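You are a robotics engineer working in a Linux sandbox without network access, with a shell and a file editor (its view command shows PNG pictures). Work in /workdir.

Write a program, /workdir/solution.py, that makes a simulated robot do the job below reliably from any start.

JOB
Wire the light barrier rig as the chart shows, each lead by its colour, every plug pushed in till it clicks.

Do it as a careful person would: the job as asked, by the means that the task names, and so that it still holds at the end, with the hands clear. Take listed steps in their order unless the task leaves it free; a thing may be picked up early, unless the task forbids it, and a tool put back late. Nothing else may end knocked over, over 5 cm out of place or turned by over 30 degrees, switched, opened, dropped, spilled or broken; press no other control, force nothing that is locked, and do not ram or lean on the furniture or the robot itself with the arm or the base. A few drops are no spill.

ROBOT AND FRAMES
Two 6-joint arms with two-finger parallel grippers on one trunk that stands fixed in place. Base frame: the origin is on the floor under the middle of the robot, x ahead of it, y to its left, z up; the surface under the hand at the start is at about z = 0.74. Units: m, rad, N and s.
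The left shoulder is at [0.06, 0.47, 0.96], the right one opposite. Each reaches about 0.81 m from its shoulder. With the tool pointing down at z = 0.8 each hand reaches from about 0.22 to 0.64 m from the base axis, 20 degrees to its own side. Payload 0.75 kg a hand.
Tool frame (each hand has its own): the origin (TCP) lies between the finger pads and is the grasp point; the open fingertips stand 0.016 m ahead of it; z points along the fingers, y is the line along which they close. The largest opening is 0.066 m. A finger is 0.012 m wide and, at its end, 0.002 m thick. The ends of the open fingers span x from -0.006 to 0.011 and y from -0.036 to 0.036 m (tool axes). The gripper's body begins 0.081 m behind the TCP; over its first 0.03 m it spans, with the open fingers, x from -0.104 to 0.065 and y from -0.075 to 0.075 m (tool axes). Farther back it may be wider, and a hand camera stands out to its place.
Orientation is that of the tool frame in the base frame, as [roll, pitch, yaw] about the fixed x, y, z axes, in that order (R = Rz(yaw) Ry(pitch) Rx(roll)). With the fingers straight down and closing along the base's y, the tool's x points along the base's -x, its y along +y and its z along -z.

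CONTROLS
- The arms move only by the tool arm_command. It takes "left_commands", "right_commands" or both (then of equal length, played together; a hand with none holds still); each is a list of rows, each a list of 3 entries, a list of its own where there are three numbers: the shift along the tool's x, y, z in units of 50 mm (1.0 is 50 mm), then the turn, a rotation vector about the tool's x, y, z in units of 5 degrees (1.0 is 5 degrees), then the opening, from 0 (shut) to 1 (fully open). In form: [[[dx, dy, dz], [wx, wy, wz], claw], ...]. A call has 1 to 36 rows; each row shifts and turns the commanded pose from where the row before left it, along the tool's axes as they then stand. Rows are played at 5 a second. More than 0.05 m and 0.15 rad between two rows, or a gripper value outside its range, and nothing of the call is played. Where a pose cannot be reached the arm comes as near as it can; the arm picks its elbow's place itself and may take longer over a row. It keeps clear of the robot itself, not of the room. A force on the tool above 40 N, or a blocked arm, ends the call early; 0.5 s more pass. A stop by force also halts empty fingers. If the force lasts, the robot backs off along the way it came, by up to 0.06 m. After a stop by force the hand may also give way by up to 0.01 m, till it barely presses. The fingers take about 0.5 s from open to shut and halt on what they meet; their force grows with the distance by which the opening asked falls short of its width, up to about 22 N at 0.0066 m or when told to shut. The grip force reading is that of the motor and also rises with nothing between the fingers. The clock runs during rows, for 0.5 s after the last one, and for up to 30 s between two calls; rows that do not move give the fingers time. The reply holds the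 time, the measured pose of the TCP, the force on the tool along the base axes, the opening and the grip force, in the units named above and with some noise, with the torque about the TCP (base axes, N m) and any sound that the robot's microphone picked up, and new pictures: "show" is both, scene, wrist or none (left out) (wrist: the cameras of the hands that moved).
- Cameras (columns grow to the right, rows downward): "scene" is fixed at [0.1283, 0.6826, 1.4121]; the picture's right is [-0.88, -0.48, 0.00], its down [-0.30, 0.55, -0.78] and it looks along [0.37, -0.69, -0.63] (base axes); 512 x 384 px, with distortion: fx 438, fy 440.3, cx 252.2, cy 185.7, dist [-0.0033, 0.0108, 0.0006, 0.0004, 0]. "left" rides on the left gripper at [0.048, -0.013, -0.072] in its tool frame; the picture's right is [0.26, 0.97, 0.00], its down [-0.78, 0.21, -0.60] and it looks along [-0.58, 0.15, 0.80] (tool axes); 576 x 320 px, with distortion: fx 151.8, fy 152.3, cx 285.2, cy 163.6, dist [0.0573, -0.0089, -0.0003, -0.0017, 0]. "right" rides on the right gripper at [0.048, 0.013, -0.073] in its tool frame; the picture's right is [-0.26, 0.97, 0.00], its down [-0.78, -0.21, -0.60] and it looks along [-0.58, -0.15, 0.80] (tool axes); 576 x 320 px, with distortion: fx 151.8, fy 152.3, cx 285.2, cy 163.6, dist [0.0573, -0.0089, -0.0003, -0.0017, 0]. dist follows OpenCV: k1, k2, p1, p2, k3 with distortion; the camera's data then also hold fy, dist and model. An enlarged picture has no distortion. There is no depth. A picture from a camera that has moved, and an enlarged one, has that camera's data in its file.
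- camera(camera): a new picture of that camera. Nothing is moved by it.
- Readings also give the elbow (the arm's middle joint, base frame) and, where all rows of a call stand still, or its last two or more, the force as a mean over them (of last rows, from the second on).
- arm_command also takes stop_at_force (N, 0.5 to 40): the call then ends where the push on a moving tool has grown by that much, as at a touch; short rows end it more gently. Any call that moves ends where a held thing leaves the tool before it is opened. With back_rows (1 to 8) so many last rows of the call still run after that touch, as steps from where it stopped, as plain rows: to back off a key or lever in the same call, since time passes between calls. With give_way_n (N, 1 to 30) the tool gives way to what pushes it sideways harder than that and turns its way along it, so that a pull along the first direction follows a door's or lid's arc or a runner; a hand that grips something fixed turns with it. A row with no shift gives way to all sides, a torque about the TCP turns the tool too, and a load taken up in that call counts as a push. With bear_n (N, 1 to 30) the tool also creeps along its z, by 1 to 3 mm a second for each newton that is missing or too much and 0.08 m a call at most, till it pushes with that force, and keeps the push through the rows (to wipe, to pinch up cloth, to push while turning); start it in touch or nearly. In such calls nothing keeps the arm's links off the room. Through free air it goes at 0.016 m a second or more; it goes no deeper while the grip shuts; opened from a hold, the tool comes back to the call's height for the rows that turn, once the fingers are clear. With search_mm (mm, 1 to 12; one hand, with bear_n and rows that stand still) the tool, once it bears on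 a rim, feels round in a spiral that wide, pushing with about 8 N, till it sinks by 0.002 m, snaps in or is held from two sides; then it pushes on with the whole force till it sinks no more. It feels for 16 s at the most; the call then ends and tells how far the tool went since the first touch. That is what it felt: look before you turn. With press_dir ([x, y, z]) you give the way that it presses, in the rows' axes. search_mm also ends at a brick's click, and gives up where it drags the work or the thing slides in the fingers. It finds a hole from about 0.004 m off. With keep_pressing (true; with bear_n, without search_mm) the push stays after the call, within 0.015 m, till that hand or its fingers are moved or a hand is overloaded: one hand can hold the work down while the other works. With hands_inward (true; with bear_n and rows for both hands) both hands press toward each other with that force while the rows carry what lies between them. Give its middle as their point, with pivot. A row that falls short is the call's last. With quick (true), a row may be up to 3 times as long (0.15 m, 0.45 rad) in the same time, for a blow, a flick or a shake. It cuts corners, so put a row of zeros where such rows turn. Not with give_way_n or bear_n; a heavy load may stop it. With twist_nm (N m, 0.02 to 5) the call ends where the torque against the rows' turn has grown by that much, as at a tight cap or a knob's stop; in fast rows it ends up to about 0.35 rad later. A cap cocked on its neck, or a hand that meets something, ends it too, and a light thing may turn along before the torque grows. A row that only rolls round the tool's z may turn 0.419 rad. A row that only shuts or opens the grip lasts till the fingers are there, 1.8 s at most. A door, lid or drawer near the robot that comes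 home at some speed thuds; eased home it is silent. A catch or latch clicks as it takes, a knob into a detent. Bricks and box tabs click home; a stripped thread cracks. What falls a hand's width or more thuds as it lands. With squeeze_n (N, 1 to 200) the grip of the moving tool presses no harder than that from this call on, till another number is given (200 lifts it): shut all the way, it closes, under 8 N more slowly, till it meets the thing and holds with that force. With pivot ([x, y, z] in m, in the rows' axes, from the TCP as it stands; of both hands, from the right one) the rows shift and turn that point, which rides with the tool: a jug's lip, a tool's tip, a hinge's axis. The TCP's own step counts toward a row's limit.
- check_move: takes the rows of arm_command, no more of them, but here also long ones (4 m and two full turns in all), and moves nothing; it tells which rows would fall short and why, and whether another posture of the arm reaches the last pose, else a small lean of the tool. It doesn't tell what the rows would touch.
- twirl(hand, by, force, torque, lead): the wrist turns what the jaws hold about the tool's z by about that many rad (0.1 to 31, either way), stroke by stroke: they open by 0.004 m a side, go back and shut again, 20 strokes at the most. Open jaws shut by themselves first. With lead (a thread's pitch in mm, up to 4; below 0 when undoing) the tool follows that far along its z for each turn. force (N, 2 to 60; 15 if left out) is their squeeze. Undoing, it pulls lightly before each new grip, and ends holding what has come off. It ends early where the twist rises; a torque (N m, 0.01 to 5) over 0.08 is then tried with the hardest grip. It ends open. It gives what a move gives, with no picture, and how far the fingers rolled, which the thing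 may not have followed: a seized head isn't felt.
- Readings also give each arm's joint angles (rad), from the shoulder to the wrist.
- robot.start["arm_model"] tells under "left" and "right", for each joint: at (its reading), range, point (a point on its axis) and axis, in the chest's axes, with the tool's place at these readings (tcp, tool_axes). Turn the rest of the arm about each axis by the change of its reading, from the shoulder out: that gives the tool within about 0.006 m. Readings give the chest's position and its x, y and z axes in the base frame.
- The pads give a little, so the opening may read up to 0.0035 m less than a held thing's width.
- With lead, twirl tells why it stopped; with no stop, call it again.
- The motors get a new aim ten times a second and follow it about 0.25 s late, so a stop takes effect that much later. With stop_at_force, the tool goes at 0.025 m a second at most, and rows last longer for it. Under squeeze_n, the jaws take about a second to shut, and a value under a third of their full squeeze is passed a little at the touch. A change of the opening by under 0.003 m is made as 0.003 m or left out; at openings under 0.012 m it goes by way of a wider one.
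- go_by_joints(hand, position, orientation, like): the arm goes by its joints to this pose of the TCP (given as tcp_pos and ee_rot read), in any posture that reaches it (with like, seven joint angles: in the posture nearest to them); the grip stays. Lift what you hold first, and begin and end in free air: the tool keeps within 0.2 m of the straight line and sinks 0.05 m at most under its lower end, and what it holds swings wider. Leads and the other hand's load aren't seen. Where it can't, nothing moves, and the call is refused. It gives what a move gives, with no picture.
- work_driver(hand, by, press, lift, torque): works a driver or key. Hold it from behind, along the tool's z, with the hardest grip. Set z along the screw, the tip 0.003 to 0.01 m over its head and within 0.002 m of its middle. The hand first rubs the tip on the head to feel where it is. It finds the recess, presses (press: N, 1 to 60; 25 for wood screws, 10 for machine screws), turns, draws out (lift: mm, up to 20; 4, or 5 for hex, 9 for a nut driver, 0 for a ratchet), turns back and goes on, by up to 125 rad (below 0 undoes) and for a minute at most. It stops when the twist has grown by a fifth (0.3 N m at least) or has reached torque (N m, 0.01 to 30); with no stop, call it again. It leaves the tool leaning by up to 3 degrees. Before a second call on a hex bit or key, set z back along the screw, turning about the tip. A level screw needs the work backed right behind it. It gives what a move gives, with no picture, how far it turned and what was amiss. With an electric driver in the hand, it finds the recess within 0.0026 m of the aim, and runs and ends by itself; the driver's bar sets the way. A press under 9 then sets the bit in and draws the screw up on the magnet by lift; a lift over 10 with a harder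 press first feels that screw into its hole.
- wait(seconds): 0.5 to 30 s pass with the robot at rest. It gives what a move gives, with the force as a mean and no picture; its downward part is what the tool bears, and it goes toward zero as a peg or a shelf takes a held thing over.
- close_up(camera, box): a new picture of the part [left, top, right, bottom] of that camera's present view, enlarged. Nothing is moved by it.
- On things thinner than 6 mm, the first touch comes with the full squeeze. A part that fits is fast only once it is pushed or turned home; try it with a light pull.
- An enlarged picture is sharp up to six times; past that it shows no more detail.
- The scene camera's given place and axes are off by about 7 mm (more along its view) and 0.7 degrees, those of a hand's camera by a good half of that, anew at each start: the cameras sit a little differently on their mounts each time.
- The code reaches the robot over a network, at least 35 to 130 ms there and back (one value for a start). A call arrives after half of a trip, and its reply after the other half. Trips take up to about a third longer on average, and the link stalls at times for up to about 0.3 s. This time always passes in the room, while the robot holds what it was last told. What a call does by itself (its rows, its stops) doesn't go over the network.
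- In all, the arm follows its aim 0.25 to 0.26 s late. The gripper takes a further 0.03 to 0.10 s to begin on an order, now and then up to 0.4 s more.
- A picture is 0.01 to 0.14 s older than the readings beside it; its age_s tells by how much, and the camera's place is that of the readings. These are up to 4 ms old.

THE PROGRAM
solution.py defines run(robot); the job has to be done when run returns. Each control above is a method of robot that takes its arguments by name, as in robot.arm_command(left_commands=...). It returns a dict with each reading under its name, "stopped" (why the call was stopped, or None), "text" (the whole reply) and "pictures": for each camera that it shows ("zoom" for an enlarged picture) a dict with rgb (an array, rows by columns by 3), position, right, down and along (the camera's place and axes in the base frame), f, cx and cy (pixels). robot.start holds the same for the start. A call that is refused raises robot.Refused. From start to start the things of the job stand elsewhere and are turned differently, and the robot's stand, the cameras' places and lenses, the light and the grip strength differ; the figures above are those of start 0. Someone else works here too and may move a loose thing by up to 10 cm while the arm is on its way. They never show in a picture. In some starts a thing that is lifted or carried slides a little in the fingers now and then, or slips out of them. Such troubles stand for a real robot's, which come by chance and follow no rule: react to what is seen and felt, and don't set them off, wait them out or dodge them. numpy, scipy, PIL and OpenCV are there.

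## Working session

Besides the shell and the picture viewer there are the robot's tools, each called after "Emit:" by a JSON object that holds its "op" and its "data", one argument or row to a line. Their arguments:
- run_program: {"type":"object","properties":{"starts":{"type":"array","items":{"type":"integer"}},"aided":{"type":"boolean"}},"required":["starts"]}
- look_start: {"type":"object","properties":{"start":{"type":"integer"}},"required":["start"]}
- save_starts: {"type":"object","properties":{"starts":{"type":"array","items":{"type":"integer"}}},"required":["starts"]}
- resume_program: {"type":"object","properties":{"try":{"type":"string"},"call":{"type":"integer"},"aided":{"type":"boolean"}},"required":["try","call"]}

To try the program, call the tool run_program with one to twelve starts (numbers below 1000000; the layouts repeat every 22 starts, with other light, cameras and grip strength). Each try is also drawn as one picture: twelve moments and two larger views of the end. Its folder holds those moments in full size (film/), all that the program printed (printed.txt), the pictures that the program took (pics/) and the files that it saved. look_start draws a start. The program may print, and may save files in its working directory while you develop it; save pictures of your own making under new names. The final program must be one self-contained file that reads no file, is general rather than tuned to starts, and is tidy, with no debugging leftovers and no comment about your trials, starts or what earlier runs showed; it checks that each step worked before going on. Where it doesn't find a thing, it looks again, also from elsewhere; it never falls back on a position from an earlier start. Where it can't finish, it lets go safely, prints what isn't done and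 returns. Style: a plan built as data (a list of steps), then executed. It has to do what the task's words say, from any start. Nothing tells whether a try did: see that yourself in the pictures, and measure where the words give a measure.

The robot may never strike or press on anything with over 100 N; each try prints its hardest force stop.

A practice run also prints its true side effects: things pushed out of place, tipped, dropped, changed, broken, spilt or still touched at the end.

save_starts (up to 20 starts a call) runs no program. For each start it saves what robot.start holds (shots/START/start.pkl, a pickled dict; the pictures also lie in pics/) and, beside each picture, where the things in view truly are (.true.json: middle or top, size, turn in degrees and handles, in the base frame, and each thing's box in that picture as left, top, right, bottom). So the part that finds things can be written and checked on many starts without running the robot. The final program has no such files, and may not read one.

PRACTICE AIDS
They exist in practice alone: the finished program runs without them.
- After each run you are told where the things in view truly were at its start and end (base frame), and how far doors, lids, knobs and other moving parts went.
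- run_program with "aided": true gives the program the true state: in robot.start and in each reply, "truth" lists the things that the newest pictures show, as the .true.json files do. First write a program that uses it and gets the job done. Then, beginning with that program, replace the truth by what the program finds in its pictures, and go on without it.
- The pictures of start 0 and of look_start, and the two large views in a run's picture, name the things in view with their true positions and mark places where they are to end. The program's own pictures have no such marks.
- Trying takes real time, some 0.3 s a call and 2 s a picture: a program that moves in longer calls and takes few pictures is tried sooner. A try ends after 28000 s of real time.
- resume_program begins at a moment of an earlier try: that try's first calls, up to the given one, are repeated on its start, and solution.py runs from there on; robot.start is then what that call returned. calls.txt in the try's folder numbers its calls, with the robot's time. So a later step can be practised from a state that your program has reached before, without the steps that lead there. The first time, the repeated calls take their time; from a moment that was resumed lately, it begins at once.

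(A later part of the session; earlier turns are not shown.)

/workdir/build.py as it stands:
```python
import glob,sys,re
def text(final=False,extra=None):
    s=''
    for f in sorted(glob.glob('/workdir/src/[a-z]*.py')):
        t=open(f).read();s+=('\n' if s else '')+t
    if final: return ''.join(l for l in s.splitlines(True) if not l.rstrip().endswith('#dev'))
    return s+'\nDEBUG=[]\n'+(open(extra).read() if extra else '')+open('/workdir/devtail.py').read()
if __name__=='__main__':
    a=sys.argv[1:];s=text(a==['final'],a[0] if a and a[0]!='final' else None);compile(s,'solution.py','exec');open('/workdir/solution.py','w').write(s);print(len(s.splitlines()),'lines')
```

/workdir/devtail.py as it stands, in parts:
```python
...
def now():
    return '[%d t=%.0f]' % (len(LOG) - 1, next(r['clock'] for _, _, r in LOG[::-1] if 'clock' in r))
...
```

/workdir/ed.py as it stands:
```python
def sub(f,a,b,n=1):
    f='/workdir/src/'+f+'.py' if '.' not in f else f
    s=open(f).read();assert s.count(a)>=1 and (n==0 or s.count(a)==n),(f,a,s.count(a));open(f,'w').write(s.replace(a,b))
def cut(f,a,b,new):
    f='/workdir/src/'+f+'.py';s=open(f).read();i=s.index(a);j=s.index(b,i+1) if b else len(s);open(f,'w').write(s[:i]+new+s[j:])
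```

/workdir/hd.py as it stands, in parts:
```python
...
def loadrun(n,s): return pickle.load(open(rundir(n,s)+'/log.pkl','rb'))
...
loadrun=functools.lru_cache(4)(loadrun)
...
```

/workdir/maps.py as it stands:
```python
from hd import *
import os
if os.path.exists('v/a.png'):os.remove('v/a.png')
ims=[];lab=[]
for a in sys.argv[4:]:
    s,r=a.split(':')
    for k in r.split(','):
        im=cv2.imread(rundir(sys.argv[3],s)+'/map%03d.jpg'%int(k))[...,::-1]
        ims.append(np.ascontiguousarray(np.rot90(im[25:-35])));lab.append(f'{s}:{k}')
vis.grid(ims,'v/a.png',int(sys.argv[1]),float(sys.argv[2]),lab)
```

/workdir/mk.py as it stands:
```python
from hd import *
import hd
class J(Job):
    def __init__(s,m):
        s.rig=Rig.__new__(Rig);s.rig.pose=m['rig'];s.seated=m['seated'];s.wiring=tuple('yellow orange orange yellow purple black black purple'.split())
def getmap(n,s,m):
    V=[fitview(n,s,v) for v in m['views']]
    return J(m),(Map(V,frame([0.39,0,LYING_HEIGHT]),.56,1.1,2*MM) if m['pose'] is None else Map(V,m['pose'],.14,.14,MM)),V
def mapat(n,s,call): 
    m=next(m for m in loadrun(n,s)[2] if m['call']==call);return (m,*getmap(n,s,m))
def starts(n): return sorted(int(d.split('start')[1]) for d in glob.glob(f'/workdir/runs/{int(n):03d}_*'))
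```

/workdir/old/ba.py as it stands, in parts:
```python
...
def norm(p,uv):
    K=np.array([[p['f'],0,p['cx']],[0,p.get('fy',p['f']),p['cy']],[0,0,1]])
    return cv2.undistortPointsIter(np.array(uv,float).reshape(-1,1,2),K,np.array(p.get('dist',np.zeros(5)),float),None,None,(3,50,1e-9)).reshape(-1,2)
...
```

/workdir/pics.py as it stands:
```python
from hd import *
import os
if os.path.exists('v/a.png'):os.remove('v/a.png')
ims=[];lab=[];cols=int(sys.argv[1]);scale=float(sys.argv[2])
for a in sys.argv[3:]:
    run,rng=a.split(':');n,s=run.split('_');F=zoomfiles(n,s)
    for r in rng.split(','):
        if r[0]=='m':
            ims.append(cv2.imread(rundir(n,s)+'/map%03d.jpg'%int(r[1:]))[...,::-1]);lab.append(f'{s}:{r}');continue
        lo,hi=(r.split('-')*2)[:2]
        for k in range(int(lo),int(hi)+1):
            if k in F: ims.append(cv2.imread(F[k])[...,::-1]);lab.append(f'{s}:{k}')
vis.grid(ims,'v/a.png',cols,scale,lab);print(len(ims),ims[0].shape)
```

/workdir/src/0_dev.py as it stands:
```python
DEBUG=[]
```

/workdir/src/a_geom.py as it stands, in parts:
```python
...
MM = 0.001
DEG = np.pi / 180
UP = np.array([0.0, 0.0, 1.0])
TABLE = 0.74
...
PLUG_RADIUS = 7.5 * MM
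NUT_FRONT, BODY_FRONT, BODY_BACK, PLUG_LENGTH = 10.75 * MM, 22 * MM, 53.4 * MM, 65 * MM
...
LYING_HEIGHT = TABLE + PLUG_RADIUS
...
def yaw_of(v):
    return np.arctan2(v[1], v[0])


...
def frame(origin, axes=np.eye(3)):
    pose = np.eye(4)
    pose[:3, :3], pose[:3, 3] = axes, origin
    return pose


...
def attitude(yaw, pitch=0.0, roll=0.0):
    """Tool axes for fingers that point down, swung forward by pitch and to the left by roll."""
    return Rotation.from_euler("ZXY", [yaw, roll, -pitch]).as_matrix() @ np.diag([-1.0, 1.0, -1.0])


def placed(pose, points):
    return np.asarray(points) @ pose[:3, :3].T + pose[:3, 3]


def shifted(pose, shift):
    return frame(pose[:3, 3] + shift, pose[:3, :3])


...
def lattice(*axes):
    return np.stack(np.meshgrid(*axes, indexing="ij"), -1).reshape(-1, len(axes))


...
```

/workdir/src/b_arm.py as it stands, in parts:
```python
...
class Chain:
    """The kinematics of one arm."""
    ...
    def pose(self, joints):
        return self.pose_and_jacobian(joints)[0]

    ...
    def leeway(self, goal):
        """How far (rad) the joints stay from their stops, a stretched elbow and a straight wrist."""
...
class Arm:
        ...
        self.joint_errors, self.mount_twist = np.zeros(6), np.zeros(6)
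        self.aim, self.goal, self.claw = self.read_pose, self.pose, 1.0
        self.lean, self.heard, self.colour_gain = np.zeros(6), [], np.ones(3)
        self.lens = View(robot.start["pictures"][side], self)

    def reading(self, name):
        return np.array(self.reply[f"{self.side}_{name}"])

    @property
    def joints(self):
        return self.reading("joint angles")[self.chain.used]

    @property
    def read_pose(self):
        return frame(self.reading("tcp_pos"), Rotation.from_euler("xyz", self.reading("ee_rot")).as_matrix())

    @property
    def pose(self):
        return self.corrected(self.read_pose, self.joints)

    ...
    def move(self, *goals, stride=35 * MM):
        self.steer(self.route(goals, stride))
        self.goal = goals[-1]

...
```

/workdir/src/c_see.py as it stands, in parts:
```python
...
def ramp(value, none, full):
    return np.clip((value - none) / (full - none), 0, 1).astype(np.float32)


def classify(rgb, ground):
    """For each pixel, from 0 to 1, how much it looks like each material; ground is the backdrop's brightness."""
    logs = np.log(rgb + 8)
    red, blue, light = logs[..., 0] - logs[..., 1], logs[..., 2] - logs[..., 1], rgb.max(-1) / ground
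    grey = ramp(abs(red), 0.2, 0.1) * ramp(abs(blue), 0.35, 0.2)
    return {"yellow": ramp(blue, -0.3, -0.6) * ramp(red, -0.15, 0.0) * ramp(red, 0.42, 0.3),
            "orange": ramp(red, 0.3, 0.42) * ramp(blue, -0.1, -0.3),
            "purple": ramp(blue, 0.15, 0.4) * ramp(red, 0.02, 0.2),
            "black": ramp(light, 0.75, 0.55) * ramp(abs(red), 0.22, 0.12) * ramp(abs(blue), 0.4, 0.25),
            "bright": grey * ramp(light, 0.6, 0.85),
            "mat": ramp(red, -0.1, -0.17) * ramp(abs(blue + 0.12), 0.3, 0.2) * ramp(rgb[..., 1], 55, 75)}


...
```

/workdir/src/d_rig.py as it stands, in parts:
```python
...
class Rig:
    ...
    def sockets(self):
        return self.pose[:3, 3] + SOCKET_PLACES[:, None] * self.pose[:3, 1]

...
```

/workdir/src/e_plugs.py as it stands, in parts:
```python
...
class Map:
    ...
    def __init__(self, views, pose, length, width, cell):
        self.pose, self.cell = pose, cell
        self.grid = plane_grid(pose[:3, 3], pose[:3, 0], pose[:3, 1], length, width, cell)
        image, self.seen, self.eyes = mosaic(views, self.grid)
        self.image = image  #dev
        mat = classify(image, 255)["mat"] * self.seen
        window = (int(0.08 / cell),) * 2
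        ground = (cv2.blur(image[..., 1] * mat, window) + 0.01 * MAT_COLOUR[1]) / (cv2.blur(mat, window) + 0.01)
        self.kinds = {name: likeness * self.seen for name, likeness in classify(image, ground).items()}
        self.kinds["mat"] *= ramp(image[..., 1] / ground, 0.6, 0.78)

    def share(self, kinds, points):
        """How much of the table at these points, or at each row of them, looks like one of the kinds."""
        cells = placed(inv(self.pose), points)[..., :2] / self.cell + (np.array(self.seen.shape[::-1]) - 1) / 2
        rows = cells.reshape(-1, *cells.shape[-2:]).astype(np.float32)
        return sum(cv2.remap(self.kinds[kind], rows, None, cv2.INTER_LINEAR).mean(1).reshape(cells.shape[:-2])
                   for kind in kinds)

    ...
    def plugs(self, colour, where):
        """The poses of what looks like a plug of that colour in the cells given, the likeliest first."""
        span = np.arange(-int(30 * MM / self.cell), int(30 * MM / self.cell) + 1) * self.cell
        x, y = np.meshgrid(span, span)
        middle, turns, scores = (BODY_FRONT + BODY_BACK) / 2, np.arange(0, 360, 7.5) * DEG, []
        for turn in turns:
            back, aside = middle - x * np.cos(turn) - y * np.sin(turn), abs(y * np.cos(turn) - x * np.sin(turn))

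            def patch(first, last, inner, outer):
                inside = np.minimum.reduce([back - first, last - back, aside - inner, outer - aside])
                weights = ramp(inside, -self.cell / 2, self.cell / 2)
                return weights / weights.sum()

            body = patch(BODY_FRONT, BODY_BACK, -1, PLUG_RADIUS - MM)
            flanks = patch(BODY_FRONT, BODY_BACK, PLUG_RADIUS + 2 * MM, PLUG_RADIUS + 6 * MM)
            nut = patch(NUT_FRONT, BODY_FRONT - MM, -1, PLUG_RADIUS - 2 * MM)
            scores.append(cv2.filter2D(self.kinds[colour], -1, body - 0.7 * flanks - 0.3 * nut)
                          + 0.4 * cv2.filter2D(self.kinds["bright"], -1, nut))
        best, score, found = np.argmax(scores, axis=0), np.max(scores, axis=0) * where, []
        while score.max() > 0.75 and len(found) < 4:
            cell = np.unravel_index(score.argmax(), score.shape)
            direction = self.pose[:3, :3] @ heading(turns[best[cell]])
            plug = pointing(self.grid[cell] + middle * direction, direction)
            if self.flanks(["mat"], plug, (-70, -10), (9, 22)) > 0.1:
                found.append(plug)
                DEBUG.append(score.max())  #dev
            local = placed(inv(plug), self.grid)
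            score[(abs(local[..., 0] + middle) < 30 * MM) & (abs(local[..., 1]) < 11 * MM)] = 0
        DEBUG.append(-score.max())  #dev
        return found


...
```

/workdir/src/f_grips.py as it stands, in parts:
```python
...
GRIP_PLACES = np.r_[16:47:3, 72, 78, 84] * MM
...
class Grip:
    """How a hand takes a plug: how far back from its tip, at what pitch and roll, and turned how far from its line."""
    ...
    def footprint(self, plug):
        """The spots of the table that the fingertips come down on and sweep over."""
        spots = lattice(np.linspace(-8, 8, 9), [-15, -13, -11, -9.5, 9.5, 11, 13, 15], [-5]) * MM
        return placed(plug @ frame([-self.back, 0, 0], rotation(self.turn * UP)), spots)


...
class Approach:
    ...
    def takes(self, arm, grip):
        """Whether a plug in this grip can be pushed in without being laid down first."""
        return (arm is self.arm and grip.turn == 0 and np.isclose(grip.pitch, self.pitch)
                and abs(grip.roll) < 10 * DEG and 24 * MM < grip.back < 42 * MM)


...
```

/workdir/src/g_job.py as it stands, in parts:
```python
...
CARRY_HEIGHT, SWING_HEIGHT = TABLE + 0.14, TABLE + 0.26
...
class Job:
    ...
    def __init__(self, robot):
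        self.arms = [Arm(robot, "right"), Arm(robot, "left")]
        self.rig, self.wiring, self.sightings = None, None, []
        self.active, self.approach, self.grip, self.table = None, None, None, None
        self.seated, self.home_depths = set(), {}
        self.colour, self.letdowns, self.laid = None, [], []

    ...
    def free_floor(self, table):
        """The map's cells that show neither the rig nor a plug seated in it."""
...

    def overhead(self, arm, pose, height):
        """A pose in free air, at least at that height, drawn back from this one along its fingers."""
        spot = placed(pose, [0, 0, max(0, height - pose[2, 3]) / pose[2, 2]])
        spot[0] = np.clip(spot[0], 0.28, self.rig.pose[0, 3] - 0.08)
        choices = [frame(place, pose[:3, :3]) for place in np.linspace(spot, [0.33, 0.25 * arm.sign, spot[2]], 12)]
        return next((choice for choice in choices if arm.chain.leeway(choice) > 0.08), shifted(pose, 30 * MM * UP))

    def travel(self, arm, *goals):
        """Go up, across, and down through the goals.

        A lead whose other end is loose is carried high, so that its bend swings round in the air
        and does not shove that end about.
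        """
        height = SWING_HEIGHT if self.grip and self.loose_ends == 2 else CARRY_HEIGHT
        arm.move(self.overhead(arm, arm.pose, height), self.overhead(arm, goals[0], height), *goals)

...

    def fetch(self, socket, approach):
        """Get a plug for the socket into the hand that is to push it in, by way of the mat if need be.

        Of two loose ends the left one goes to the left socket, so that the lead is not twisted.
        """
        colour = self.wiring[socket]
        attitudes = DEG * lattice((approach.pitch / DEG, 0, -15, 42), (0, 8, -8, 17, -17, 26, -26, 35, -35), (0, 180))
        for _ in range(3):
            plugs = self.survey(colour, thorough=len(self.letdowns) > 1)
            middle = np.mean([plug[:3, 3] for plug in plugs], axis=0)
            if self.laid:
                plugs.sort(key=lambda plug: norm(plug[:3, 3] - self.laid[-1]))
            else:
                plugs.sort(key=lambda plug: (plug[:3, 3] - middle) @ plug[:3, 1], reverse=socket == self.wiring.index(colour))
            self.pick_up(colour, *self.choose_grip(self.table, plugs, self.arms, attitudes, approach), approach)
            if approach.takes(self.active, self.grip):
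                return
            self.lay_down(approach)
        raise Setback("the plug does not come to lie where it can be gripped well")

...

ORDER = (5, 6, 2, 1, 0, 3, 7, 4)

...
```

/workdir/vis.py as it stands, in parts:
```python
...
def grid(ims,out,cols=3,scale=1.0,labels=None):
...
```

```bash
cd /workdir && python brief.py 22 | cut -c1-420
```

```text
== 022_start0 
5b r: m87 L31 lay(335,-45,-50) m110 R16 lay(500,-75,-25) m134 R31 c0.21 <snap>
6b r: m173 L25 c0.18 lay(350,60,0) m197 L72 c0.06 lay(500,-15,0) m220 R34/20/8/0 <snap>
2o l: m260 R25 c0.17 lay(365,75,25) m283 L25 <snap>
1o l: m322 R22 lay(350,30,25) m346 L72 c0.05 lay(380,60,25) m370 R16 lay(410,60,25) !does_not_come_to_lie_w[385]
1o l: m394 L37 c0.05 <snap>
0y l: m435 L34 DRAW <snap>
3y l: m474 L40 c0.07 DRAW <snap> 7p+
4p r: m553 R34 c0.16 <snap> SEATED 8 END [606 t=657] real 899 cpu 50
== 022_start1 
5b r: m85 L31/20/8/0 lay(440,-45,-25) m108 R34 c0.10 <snap> 6b+
2o l: m188 R16 c0.34 lay(395,75,25) m211 L34 c0.09 <snap>
1o l: m251 L40/20/8/0 c0.41 <snap>
0y l: m290 L25 c0.05 <snap>
3y l: m328 L40 c0.18 <snap>
7p r: m368 R31 c0.50 <snap>
4p r: m409 R40 c0.40 <snap> SEATED 8 END [461 t=471] real 762 cpu 37
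== 022_start10 
5b r: m87 L46 c0.08 lay(395,-75,-25) m110 R34 c0.17 <snap>
6b r: m149 L22 lay(380,-75,-25) m173 R16 lay(440,-30,-25) m197 R40/20/8/0 <snap>
2o l: m236 R16/20/-8/0 lay(380,60,25) <thud> m259 L16 lay(365,105,25) m283 L16 lay(425,60,25) !does_not_come_to_lie_w[297]
2o l: m306 L40 c0.18 <snap>
1o l: m345 R16 c0.44 DRAW lay(380,75,25) <40N> ![356] lay(350,75,25)
1o l: m371 L40 c0.05 <snap>
0y l: m411 L40 c0.65 !does_not_sit_right_in_[421] lay(365,0,25)
0y l: m436 R16 c0.07 lay(395,60,50) mat0.89 m460 L31 c0.20 DRAW <snap>
3y l: m501 L40 c0.13 <snap>
7p r: m542 m552 R40 c0.13 !socket_does_not_show[563] lay(380,-75,-25)
7p r: m578 R40 <snap>
4p r: m618 !no_hand_get[621]
4p r: m630 R16/20/17/0 lay(380,-75,-25) m654 R25 c0.27 <snap> EMPTY 6 SEATED 7 END [706 t=830] real 1227 cpu 58
== 022_start14 
5b r: m87 L31/20/8/0 lay(380,-60,-25) m110 R16 lay(395,-210,-25) m134 R16 c0.05 lay(395,-30,-25) !does_not_come_to_lie_w[148]
5b r: m157 R25 c0.34 <snap>
6b r: m196 L16 lay(380,-15,-25) m220 R40 c0.06 <snap>
2o l: m260 R46 c0.37 lay(380,75,25) m283 L25 c0.13 <snap>
1o l: m323 L40 c0.18 <snap>
0y l: m362 L37/20/-8/0 c0.10 <snap>
3y l: m401 L34 c0.40 MISS MISS <snap>
7p r: m460 R84 lay(365,-90,-25) m485 R40 c0.12 <snap>
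4p r: m525 R16 lay(365,-75,-25) m548 R40 c0.13 <snap> HANGS 6 JAM SEATED 8 END [619 t=675] real 994 cpu 50
== 022_start19 
5b r: m83 L72/0/17/0 lay(395,-60,-50) m106 R34 c0.20 <snap>
6b r: m145 L72 c0.12 lay(380,-90,-25) m169 R16 c0.06 lay(410,-30,-25) m193 R40 c0.22 <snap>
2o l: m233 L25 c0.05 <snap>
1o l: m272 L40 c0.21 <snap>
0y l: m311 L28 DRAW <snap>
3y l: m353 L16/20/-35/0 c0.12 !fingers_did_not_close_[361]
3y l: m373 <OUT OF REACH> !left_hand_fell_short[374]
3y l: m383 m393 <OUT OF REACH> !left_hand_fell_short[395]
7p r: m404 m414 R25/20/17/0 c0.07 lay(350,-60,-25) m438 m448 !no_loose_purple_shows[448]
7p r: m457 m467 !no_loose_purple_shows[467]
7p r: m476 m486 !no_loose_purple_shows[486]
4p r: m495 m505 !no_loose_purple_shows[505]
4p r: m514 m524 !no_loose_purple_shows[524]
4p r: m533 m543 !no_loose_purple_shows[543] EMPTY 3 EMPTY 4 EMPTY 7 SEATED 5 END [563 t=627] real 845 cpu 54
== 022_start20 
5b r: m84 L28 lay(365,-45,-25) m108 R31 MISS MISS <snap>
6b r: m164 L46 c0.09 lay(365,-45,-25) m188 R16 c0.06 lay(455,-135,50) m212 R72 c0.13 DRAW lay(395,-30,-25) !does_not_come_to_lie_w[227]
6b r: m236 R72 c0.20 lay(425,30,0) m259 R72 lay(455,-45,-25) mat0.95 m282 R25 c0.18 <snap>
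2o l: m320 R46 c0.12 DRAW lay(380,75,25) m344 L40 c0.09 <snap>
1o l: m384 R16 c0.22 lay(380,75,25) <pop> m408 !has_moved[412]
1o l: m421 L72 c0.09 lay(455,75,25) m445 L34 c0.07 <snap>
0y l: m485 L40 c0.07 !fingers_did_not_close_[493]
0y l: m505 L16 DRAW lay(440,75,25) <LOST> ![515] 0y+
3y l: m566 L43/20/-17/0 c0.15 DRAW lay(455,75,25) m590 L37 c0.07 <snap>
7p r: m631 R16 c0.07 lay(380,-135,0) m655 R34 c0.15 <snap>
4p l: m695 L40/20/-8/0 c0.19 <snap> HANGS 2 JAM EMPTY 6 SEATED 7 END [766 t=838] real 1305 cpu 62
== 022_start21 
5b r: m84 L40 lay(365,-75,-25) m108 R16 c0.05 lay(410,-150,-50) m132 R34 c0.25 <snap>
6b r: m170 L16 lay(365,-75,-25) m194 R16 lay(410,-150,-50) m218 R16 lay(350,-105,-25) !does_not_come_to_lie_w[232]
6b r: m241 R34 c0.30 <snap>
2o l: m280 R25/20/-8/0 lay(365,75,25) m303 L34 c0.21 <snap>
1o l: m343 m353 !no_loose_orange_shows[353]
1o l: m362 m372 !no_loose_orange_shows[372]
1o l: m381 m391 !no_loose_orange_shows[391]
0y l: m400 m410 !no_loose_yellow_shows[410]
0y l: m419 m429 !no_loose_yellow_shows[429]
0y l: m438 m448 !no_loose_yellow_shows[448]
3y l: m457 m467 !no_loose_yellow_shows[467]
3y l: m476 m486 !no_loose_yellow_shows[486]
3y l: m495 m505 !no_loose_yellow_shows[505] 7p+
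4p l: m553 R37 c0.35 lay(365,105,25) m576 L40 c0.20 MISS MISS MISS MISS MISS MISS <snap> EMPTY 0 EMPTY 1 EMPTY 3 HANGS 5 <BLOCKED> ![700] SEATED 5 END [711 t=723] real 977 cpu 60
== 022_start3 
5b r: m88 L25 lay(380,30,0) m112 R16/20/8/0 lay(335,-135,0) m136 R16 lay(395,-15,-25) mat0.95 !does_not_come_to_lie_w[150]
5b r: m159 R31 c0.16 <snap> 6b+
2o l: m237 m247 !no_loose_orange_shows[247]
2o l: m256 m266 !not_where_seen[268]
2o l: m277 m287 !no_loose_orange_shows[287]
1o l: m296 m306 !no_loose_orange_shows[306]
1o l: m315 m325 !no_loose_orange_shows[325]
1o l: m334 m344 !no_loose_orange_shows[344]
0y l: m353 L72 lay(380,75,25) m378 L40 c0.05 <snap>
3y l: m417 L34/20/-8/0 c0.11 <snap>
7p r: m456 R31 DRAW <snap>
4p r: m498 m508 !no_loose_purple_shows[508]
4p r: m517 m527 !no_loose_purple_shows[527]
4p r: m536 m546 !no_loose_purple_shows[546] EMPTY 1 EMPTY 2 EMPTY 4 SEATED 5 END [567 t=588] real 842 cpu 63
== 022_start5 
5b r: m85 L25 c0.05 lay(380,-75,-25) m108 L16 c0.05 lay(410,-60,-25) m131 R34 c0.16 <snap>
6b r: m169 R40 c0.18 <snap>
2o l: m207 R43 c0.08 DRAW lay(395,75,25) m231 L16 lay(455,75,25) m255 L28 c0.09 <snap>
1o l: m293 R84 c0.13 DRAW lay(395,75,25) m318 R46/20/-17/0 c0.31 lay(380,45,25) m341 L40 c0.17 <snap>
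0y l: m382 m392 L16/20/-8/0 c0.25 lay(350,60,25) m416 L40 c0.29 <snap>
3y l: m457 L34 c0.10 <snap> 7p+
4p r: m536 R34 c0.15 <snap> SEATED 8 END [585 t=648] real 925 cpu 49
== 022_start6 
5b r: m85 L16 c0.10 lay(410,-75,-50) m108 R25 c0.09 <snap>
6b r: m147 L16/20/-17/0 lay(440,-75,0) m171 R40 c0.14 <snap>
2o l: m211 R28 c0.20 lay(440,60,25) m234 L40 c0.18 <snap>
1o l: m274 R25 lay(440,-15,0) m298 L34/20/-8/0 <snap>
0y l: m339 !not_where_seen[341]
0y l: m350 L72 c0.18 DRAW lay(500,45,0) m374 L34 c0.12 <LOST> ![383]
0y l: m395 L34 c0.14 <snap>
3y l: m435 L31 c0.30 !fingers_did_not_close_[443]
3y l: m455 L46 c0.17 DRAW lay(335,75,0) m479 L34 c0.16 <snap>
7p r: m517 R34/20/8/0 c0.43 DRAW !socket_does_not_show[530] lay(380,-75,-25)
7p r: m545 R40 c0.24 <snap>
4p r: m585 L72 c0.52 DRAW <40N> ![595] lay(365,-75,-25)
4p r: m610 R28/20/17/0 lay(380,-105,-25) m634 R34 c0.17 <snap> EMPTY 2 EMPTY 3 SEATED 6 END [683 t=749] real 1200 cpu 55
== 022_start7 
5b r: m89 L31/20/17/0 c0.10 lay(365,-45,-25) m113 R34 c0.15 <snap>
6b r: m153 L37 c0.19 lay(335,15,0) m177 R34 c0.14 <snap>
2o l: m218 R46/20/-17/0 c0.22 lay(365,75,50) m241 L16 lay(380,120,0) m265 L28 c0.08 <snap>
1o l: m303 R31 c0.14 !fingers_did_not_close_[312]
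1o l: m324 R25 c0.06 lay(350,105,25) m347 L28/20/8/0 c0.32 DRAW <snap>
0y l: m388 L72 lay(365,75,50) <LOST> ![397]
0y l: m409 L34 c0.07 <snap>
3y l: m449 L40 c0.17 <snap>
7p r: m487 !not_where_seen[490]
7p r: m499 m509 !not_where_seen[512]
7p r: m521 m531 !not_where_seen[534]
4p r: m543 m553 !not_where_seen[556]
4p r: m565 m575 !not_where_seen[578]
4p r: m587 m597 !not_where_seen[600] EMPTY 4 EMPTY 7 SEATED 6 END [620 t=728] real 915 cpu 62
== 022_start8 
5b l: m86 L25 c0.29 <snap>
6b r: m125 L25 c0.09 lay(350,-60,-25) m148 R31 c0.05 <snap>
2o l: m187 !not_where_seen[189]
2o l: m198 !not_where_seen[200]
2o l: m209 m219 !not_where_seen[221]
1o l: m230 m240 R84 DRAW lay(380,75,25) m264 m274 L34 c0.12 <snap>
0y l: m315 !not_where_seen[317]
0y l: m326 !not_where_seen[328]
0y l: m337 m347 L31 c0.50 <40N> ![356]
3y l: m368 m378 !not_where_seen[381]
3y l: m390 m400 !not_where_seen[403]
3y l: m412 m422 !not_where_seen[425]
7p r: m434 L43/0/0/0 c0.14 lay(350,-60,-25) m457 L19/20/-8/0 lay(350,-105,-25) m480 R25 c0.06 <snap>
4p l: m520 L16 c0.06 lay(350,45,25) m544 L28 <snap> EMPTY 0 EMPTY 2 EMPTY 3 HANGS 6 JAM SEATED 5 END [614 t=693] real 947 cpu 64
```

```bash
cd /workdir && python maps.py 4 0.72 22 0:87,110,134,173,197,220,260,283,322,346,370,394 14:87,110,134,157,196,220,260,283 20:84,108,164,188,212,236,259,282,320,344,384,408
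```

```text
(no output)
```

View /workdir/v/a.png

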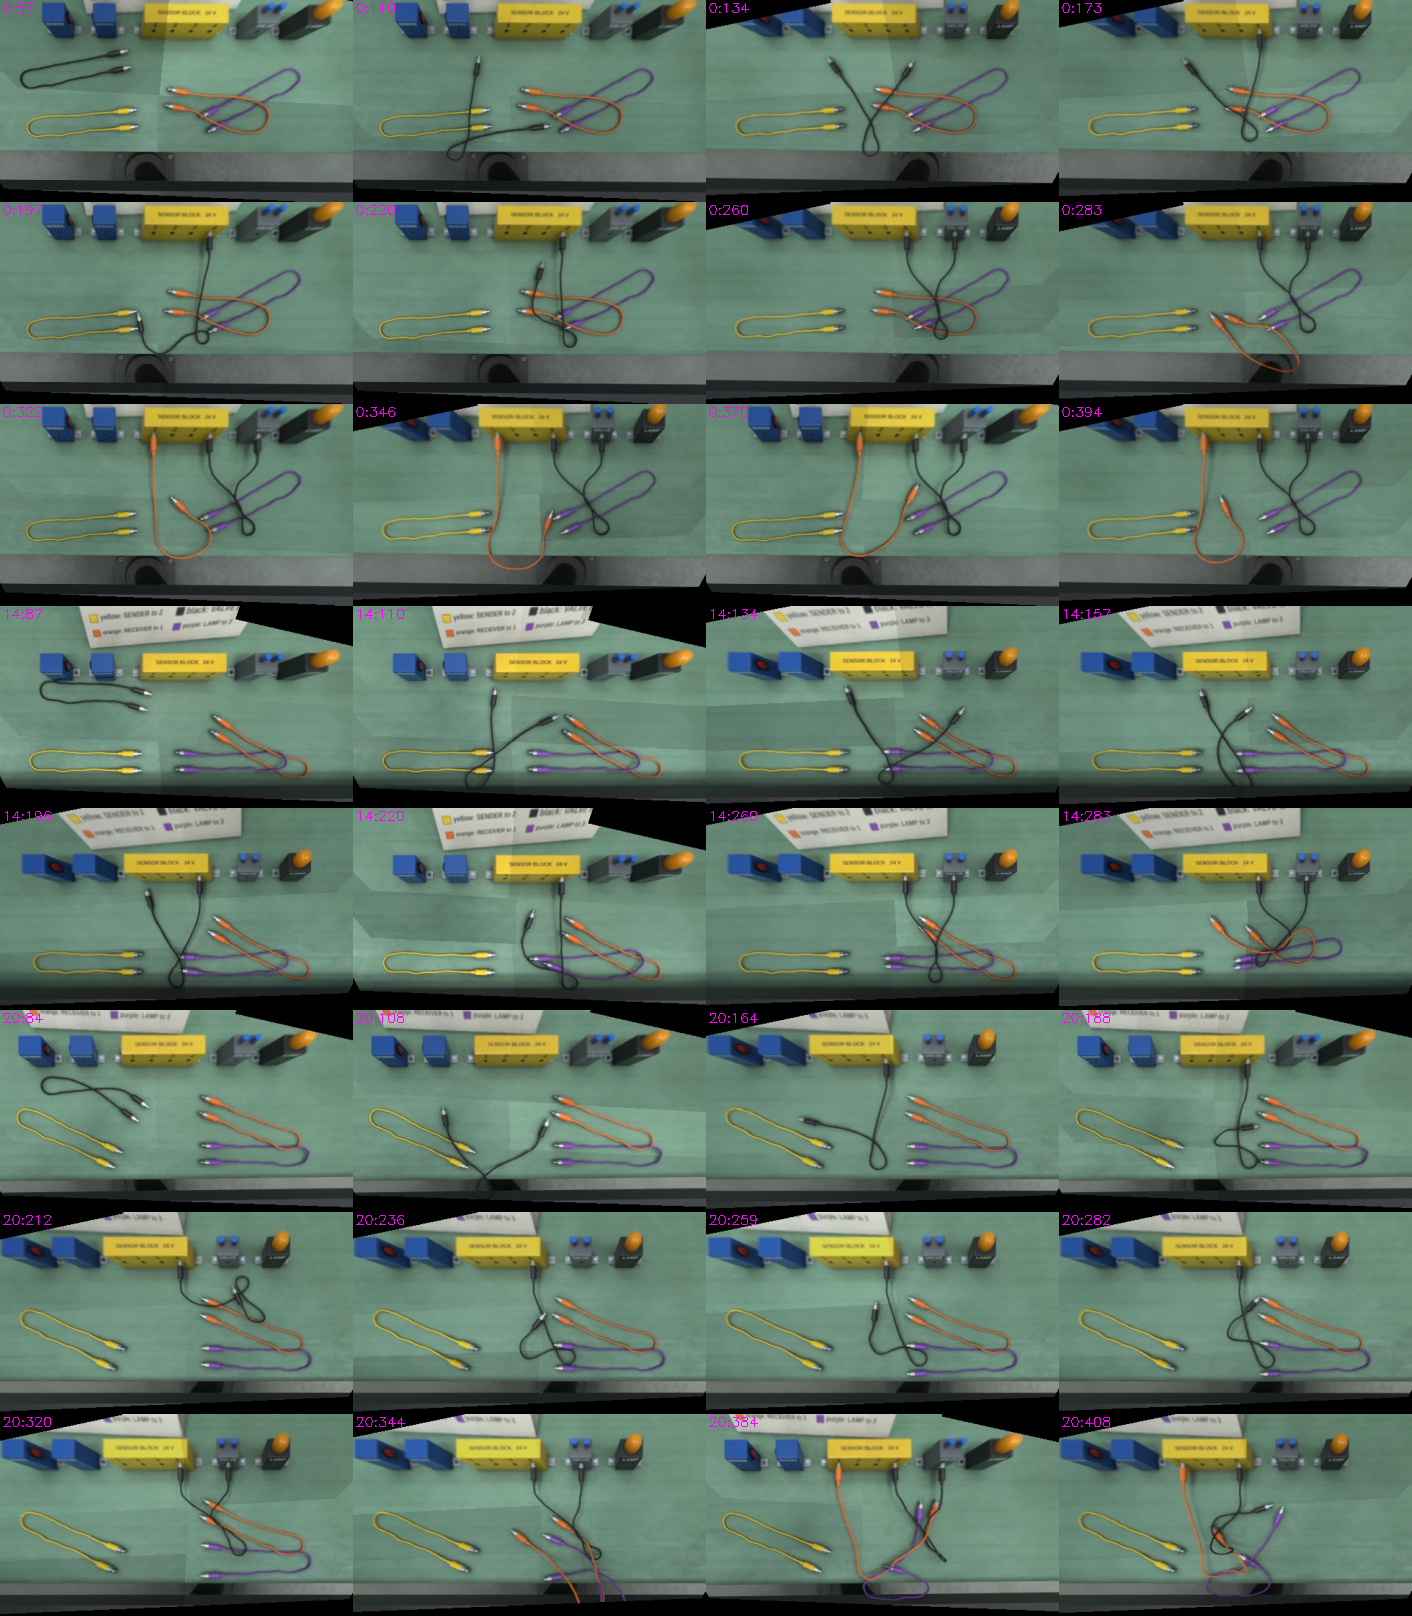

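```bash
cd /workdir && python maps.py 4 0.72 22 3:237,456,498 21:84,280,303,343,400 7:487 8:187,315,434 19:353,404,438 6:339; mv v/a.png v/b.png; python pics.py 4 0.55 22_7:490,512 22_8:189,200,317,381 22_6:341 22_3:268; grep -h -m3 "survey left yellow" runs/022_start21/out.txt; grep -h -m2 "survey.*orange" runs/022_start3/out.txt
```

```text
8 (320, 576, 3)
 survey left yellow [-49.3] [] [410 t=435]
 survey left yellow [-50.5] [] [419 t=441]
 survey left yellow [-49.7] [] [448 t=468]
 survey right orange [-57.7] [] [237 t=249]
 survey left orange [-57.7] [] [247 t=258]
```

View /workdir/v/b.png

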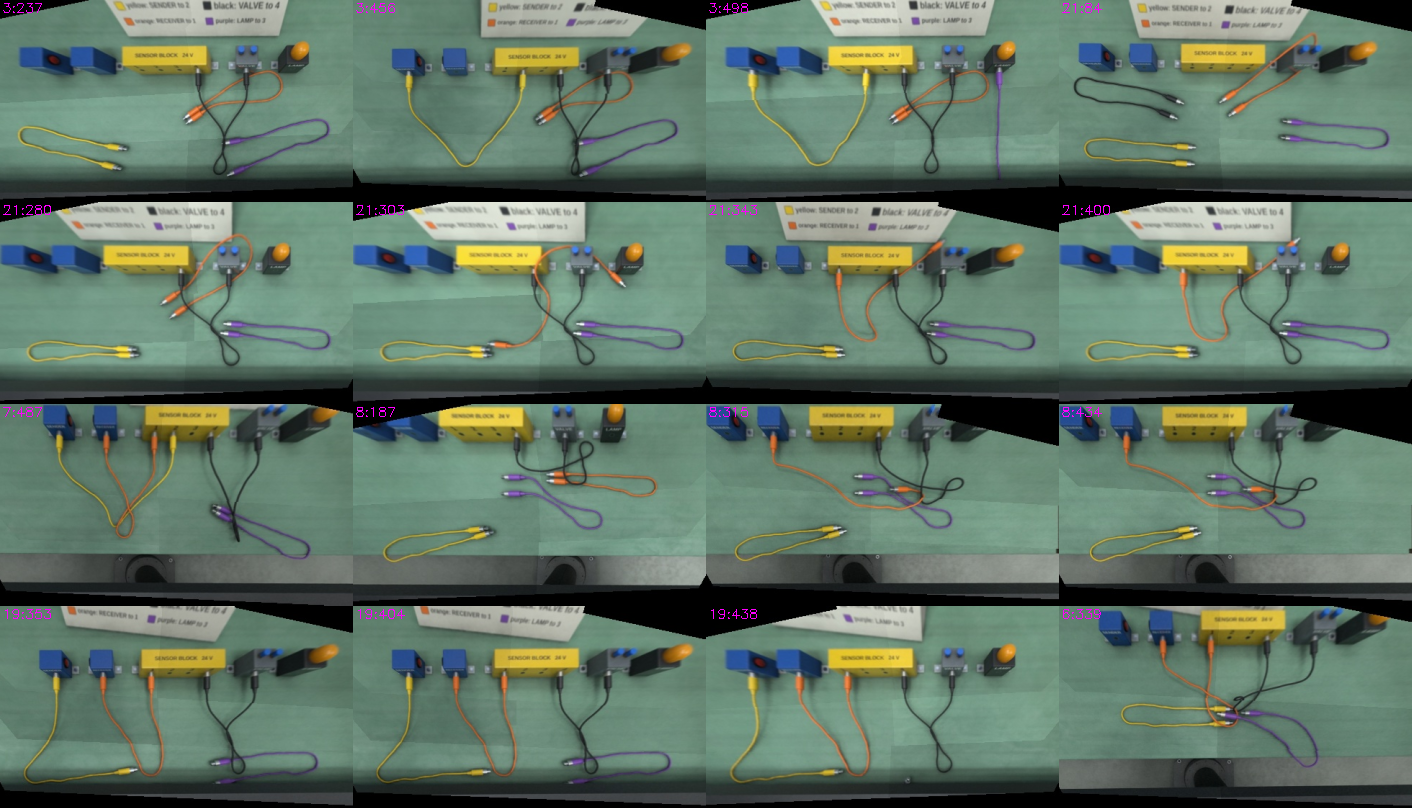

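View /workdir/v/a.png

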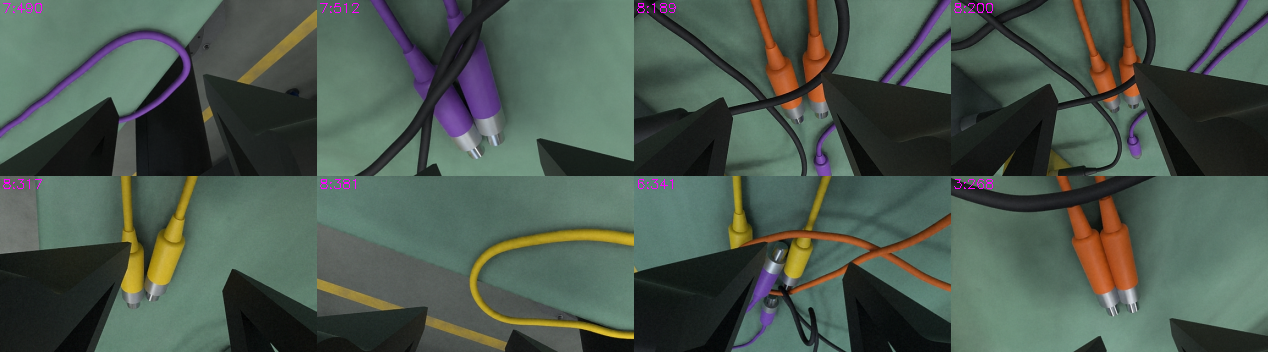

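```bash
cd /workdir && python - <<'E'
from ed import *
cut('e_plugs','            back, aside = middle','        best, score, found','''            back, aside = middle - x * np.cos(turn) - y * np.sin(turn), y * np.cos(turn) - x * np.sin(turn)

            def cover(kind, first, last, offset, half_width):
                inside = np.minimum.reduce([back - first, last - back, half_width - abs(aside - offset)])
                weights = ramp(inside, -self.cell / 2, self.cell / 2)
                return cv2.filter2D(self.kinds[kind], -1, weights / weights.sum())

            nut = NUT_FRONT, BODY_FRONT - MM, 0, PLUG_RADIUS - 2 * MM
            body = cover(colour, BODY_FRONT, BODY_BACK, 0, PLUG_RADIUS - MM)
            flanks = [cover(colour, BODY_FRONT, BODY_BACK, side * (PLUG_RADIUS + 3 * MM), 2 * MM) for side in (1, -1)]
            scores.append(body * (1 + 0.5 * cover("bright", *nut)) - 0.3 * cover(colour, *nut)
                          - 0.6 * np.minimum(*flanks) - 0.15 * np.maximum(*flanks))
''')
sub('e_plugs','(-70, -10), (9, 22)) > 0.1','(-70, -10), (9, 35)) > 0.1')
E
cat > det.py <<'E'
from mk import *
n=int(sys.argv[1]);step=int(sys.argv[2]);tot=0;sc=[]
for s in starts(n):
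    for m in loadrun(n,s)[2][::step]:
        col=m['colour'];j,T,V=getmap(n,s,m);DEBUG.clear();P=T.plugs(col,j.free_floor(T));tot+=1
        tr=[np.array(c) for nm,c in m['truth'] if nm==col+' plug' and c[2]<.768]
        c=[placed(p,[-.0325,0,0]) for p in P];ok=[any(norm((x-t)[:2])<.012 for t in tr) for x in c]
        if m['pose'] is not None: tr=[t for t in tr if norm(t-m['pose'][:3,3])<.03]
        sc+=[d for d,o in zip(DEBUG,ok) if o]
        false=[(*x[:2].round(3).tolist(),round(float(d),2)) for x,o,d in zip(c,ok,DEBUG) if not o];miss={tuple(t.round(2).tolist()) for t in tr if not any(norm((x-t)[:2])<.012 for x in c)}
        if false or miss: print(s,m['call'],col[0],'P' if m['pose'] is not None else 'S','F',false,'M',miss or '','%.2f'%DEBUG[-1])
print(tot,np.percentile(sc,[1,5,25,50]))
E
time python det.py 22 3 | tail -60
```

```text
5 392 y S F [] M {(0.25, 0.06, 0.76)} -0.63
7 306 o P F [(0.501, -0.102, 1.34)] M {(0.49, -0.1, 0.75)} -0.55
7 390 y P F [] M {(0.4, 0.01, 0.75)} -0.64
8 200 o P F [] M {(0.46, -0.06, 0.75), (0.48, -0.06, 0.75)} -0.65
8 221 o P F [(0.473, -0.08, 0.92), (0.452, -0.08, 0.91)] M {(0.46, -0.06, 0.75), (0.48, -0.06, 0.75)} -0.34
10 463 y P F [(0.389, 0.042, 1.43)] M {(0.38, 0.03, 0.75)} -0.64
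10 542 p S F [] M {(0.2, -0.09, 0.75)} -0.53
14 403 y P F [(0.284, 0.097, 1.35)] M {(0.28, 0.11, 0.75)} -0.64
19 195 b P F [(0.389, -0.014, 1.38)] M {(0.38, -0.01, 0.75)} -0.61
19 404 p S F [] M {(0.17, -0.12, 0.75)} -0.43
19 438 p S F [] M {(0.12, -0.04, 0.21), (0.12, -0.03, 0.21), (0.17, -0.06, 0.76), (0.11, -0.03, 0.21)} -0.00
19 467 p S F [] M {(0.12, -0.03, 0.21), (0.17, -0.06, 0.76)} -0.00
19 495 p S F [] M {(0.12, -0.03, 0.21), (0.17, -0.06, 0.76)} -0.12
19 524 p S F [] M {(0.12, -0.03, 0.21), (0.17, -0.06, 0.76)} -0.00
20 214 b P F [(0.448, -0.161, 0.79)] M  -0.59
21 343 o S F [] M {(0.55, -0.14, 0.75)} -0.37
21 372 o S F [] M {(0.55, -0.14, 0.75)} -0.51
151 [1.011 1.079 1.236 1.371]
real	3m34.794s
user	3m31.478s
sys	0m3.264s
```

```bash
cd /workdir && cat > t6.py <<'E'
from mk import *
ims=[];lab=[]
for s,c0 in ((0,110),(14,110),(21,108),(10,259),(1,368),(8,86),(5,108),(3,112)):
    m=next(m for m in loadrun(22,s)[2] if m['call']>c0);j,T,V=getmap(22,s,m)
    ims+=[np.clip(T.image,0,255).astype(np.uint8),(np.dstack([T.kinds[x] for x in('black','mat','bright')])*255).astype(np.uint8)];lab+=[str(s)]*2
vis.grid(ims,'v/a.png',8,1.3,lab)
ch=Chain(loadrun(22,0)[0][0][2],'left')
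for h,p in ((.5,60),(.5,80),(.56,70),(.56,85),(.33,35),(.33,50)):
    print(h,p,[round(float(ch.leeway(frame([x,y,TABLE+h],attitude(yaw_of(np.array([x,y,0])-ch.points[0]),p*DEG)))),2) for x,y in((.3,.3),(.3,.15),(.42,.33),(.45,.15),(.33,0),(.42,0),(.35,-.07),(.42,-.07))])
E
python t6.py
```

```text
0.5 60 [0.82, 0.7, 0.71, 0.68, 0.71, 0.43, 0.27, -1.0]
0.5 80 [0.33, 0.16, 0.17, 0.11, 0.12, 0.16, 0.18, 0.25]
0.56 70 [0.76, 0.62, 0.64, 0.61, 0.63, 0.34, 0.16, -1.0]
0.56 85 [0.37, 0.21, 0.22, 0.16, 0.17, 0.22, 0.25, 0.33]
0.33 35 [0.84, 0.75, 0.76, 0.8, 0.85, 0.56, 0.4, -0.04]
0.33 50 [0.52, 0.38, 0.39, 0.39, 0.42, 0.49, 0.53, 0.56]
```

View /workdir/v/a.png

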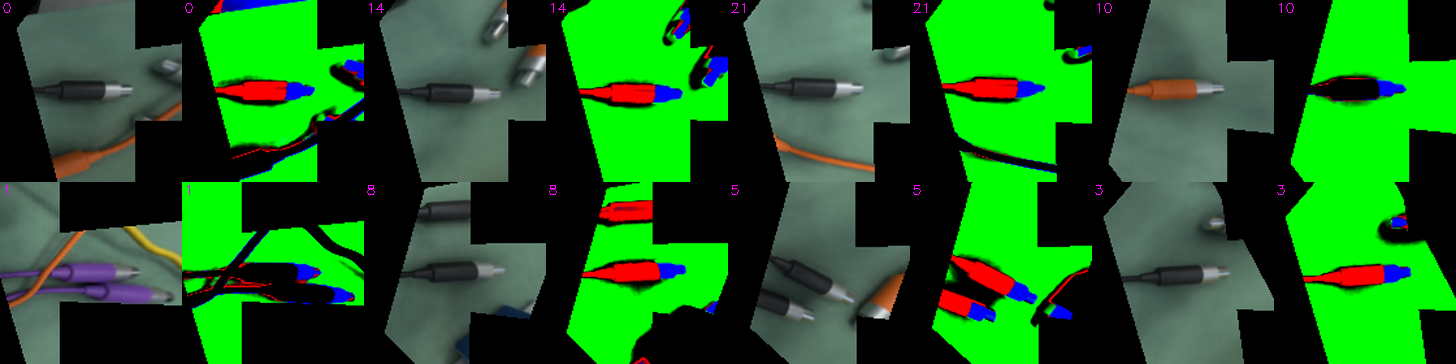

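```bash
cd /workdir && python - <<'E'
from ed import *
sub('c_see','''    return {"yellow"''','''    black = ramp(light, 0.75, 0.55) * ramp(abs(red), 0.22, 0.12) * ramp(abs(blue), 0.4, 0.25)
    return {"yellow"''')
sub('c_see','''"black": ramp(light, 0.75, 0.55) * ramp(abs(red), 0.22, 0.12) * ramp(abs(blue), 0.4, 0.25),''','"black": black,')
sub('c_see',''' * ramp(rgb[..., 1], 55, 75)}''',''' * ramp(rgb[..., 1], 40, 55) * (1 - black)}''')
sub('e_plugs','''        self.kinds["mat"] *= ramp(image[..., 1] / ground, 0.6, 0.78)
''','')
E
cat > t6.py <<'E'
from mk import *
ims=[];lab=[];np.set_printoptions(precision=2)
for s,c0 in ((0,110),(14,110),(21,108),(10,259),(8,86),(3,112)):
  for d in (0,1):
    m=next(m for m in loadrun(22,s)[2] if m['call']>=c0+d);j,T,V=getmap(22,s,m);p=T.plugs(m['colour'],j.free_floor(T))[0]
    print(s,d,np.array([1-T.share(['mat'],Grip(b,.35).footprint(p)) for b in GRIP_PLACES]))
for n,s,c in((20,1,816),(20,20,None),(20,2,None),(22,20,212)):
    m=[m for m in loadrun(n,s)[2] if m['pose'] is None and c in(None,m['call'])][-1];j,T,V=getmap(n,s,m);print([p[:2,3] for p in T.plugs('black',j.free_floor(T))])
    ims+=[np.ascontiguousarray(np.rot90(np.dstack([T.kinds['mat']*255]*3).astype(np.uint8)[::-1]))];lab+=[str(s)]
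vis.grid(ims,'v/a.png',4,0.6,lab)
E
python t6.py
```

```text
0 0 [0.   0.   0.01 0.01 0.01 0.02 0.02 0.02 0.02 0.02 0.02 0.   0.   0.  ]
0 1 [0.   0.   0.   0.01 0.01 0.01 0.02 0.03 0.03 0.04 0.04 0.24 0.58 0.87]
14 0 [0.01 0.01 0.01 0.01 0.02 0.02 0.02 0.02 0.02 0.02 0.02 0.   0.   0.  ]
14 1 [0.   0.   0.   0.   0.   0.   0.   0.   0.   0.   0.   0.15 0.45 0.78]
21 0 [0.   0.   0.   0.   0.01 0.01 0.01 0.01 0.01 0.01 0.   0.   0.   0.  ]
21 1 [0.   0.   0.   0.   0.   0.   0.   0.   0.   0.   0.   0.15 0.46 0.79]
10 0 [0.41 0.47 0.53 0.58 0.63 0.66 0.66 0.67 0.67 0.66 0.64 0.6  0.71 0.69]
10 1 [0.   0.   0.   0.01 0.02 0.02 0.03 0.04 0.05 0.06 0.06 0.34 0.67 0.91]
8 0 [0.01 0.01 0.02 0.02 0.02 0.02 0.02 0.01 0.01 0.01 0.01 0.   0.   0.  ]
8 1 [0.   0.   0.   0.   0.   0.   0.   0.   0.   0.01 0.01 0.12 0.38 0.71]
3 0 [0.   0.   0.   0.   0.01 0.01 0.01 0.01 0.02 0.02 0.02 0.   0.   0.  ]
3 1 [0.   0.   0.   0.   0.   0.   0.   0.   0.   0.   0.   0.   0.23 0.56]
[]
[array([ 0.43, -0.01])]
[array([0.34, 0.01])]
[array([ 0.46, -0.15])]
```

View /workdir/v/a.png

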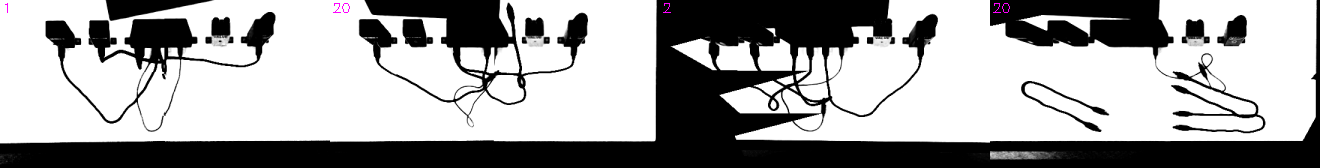

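```bash
cd /workdir && python - <<'E'
from ed import *
g='g_job'
cut(g,'    def overhead(','    def travel(','''    def overhead(self, arm, pose, height):
        """A pose in free air, at least at that height, drawn back from this one along its fingers."""
        spot = placed(pose, [0, 0, max(0, height - pose[2, 3]) / pose[2, 2]])
        spot[0] = np.clip(spot[0], 0.28, self.rig.pose[0, 3] - 0.08)
        choices = [frame(place, pose[:3, :3]) for place in np.linspace(spot, [0.33, 0.25 * arm.sign, spot[2]], 20)]
        return next((choice for choice in choices if arm.chain.leeway(choice) > 0.08), shifted(pose, 30 * MM * UP))

''')
sub(g,'''    def fetch(''','''    def hoist(self, socket):
        """Lift the held lead clear of all else, and set its dangling end down on free mat near the socket."""
        arm = self.active

        def aloft(place, height, pitch):
            axes = attitude(yaw_of(place - arm.chain.points[0]), pitch * DEG)
            return self.overhead(arm, frame([*place[:2], TABLE + height], axes), 0)

        around = lattice(np.linspace(-60, 60, 31), np.linspace(-44, 44, 23), [0]) * MM
        spots = lattice([self.rig.pose[0, 3] / 2 + 0.13], np.arange(-0.04, 0.3, 0.02) * arm.sign, [LYING_HEIGHT])
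        spot = max(spots, key=lambda spot: self.table.share(["mat", self.colour], spot + around)
                   - abs(spot[1] - self.rig.sockets[socket, 1]))
        print('HOIST', spot[:2] * 1e3, now())  #dev
        start = self.overhead(arm, arm.pose, SWING_HEIGHT)
        arm.move(start, aloft(start[:3, 3], 0.56, 72), stride=25 * MM)
        arm.robot.camera(camera="scene")  #dev
        arm.move(aloft(spot, 0.56, 72), stride=20 * MM)
        arm.robot.camera(camera="scene")  #dev
        arm.move(aloft(spot, 0.28, 35), stride=20 * MM)
        arm.robot.camera(camera="scene")  #dev
        self.hoisted.add(self.colour)

    def fetch(''')
sub(g,'''            if approach.takes(self.active, self.grip):
''','''            if self.loose_ends == 2 and colour not in self.hoisted and not self.grip.turn:
                self.hoist(self.other_end(socket))
            if approach.takes(self.active, self.grip):
''')
sub(g,'''    @property
    def loose_ends''','''    def other_end(self, socket):
        return next(other for other, colour in enumerate(self.wiring) if colour == self.wiring[socket] and other != socket)

    @property
    def loose_ends''')
sub(g,'reverse=socket == self.wiring.index(colour))','reverse=socket < self.other_end(socket))')
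sub(g,'self.seated, self.home_depths = set(), {}','self.hoisted, self.seated, self.home_depths = set(), set(), {}')
sub(g,'ORDER = (5, 6, 2, 1, 0, 3, 7, 4)','ORDER = (6, 5, 1, 2, 0, 3, 7, 4)')
E
python build.py
```

```text
1411 lines
```

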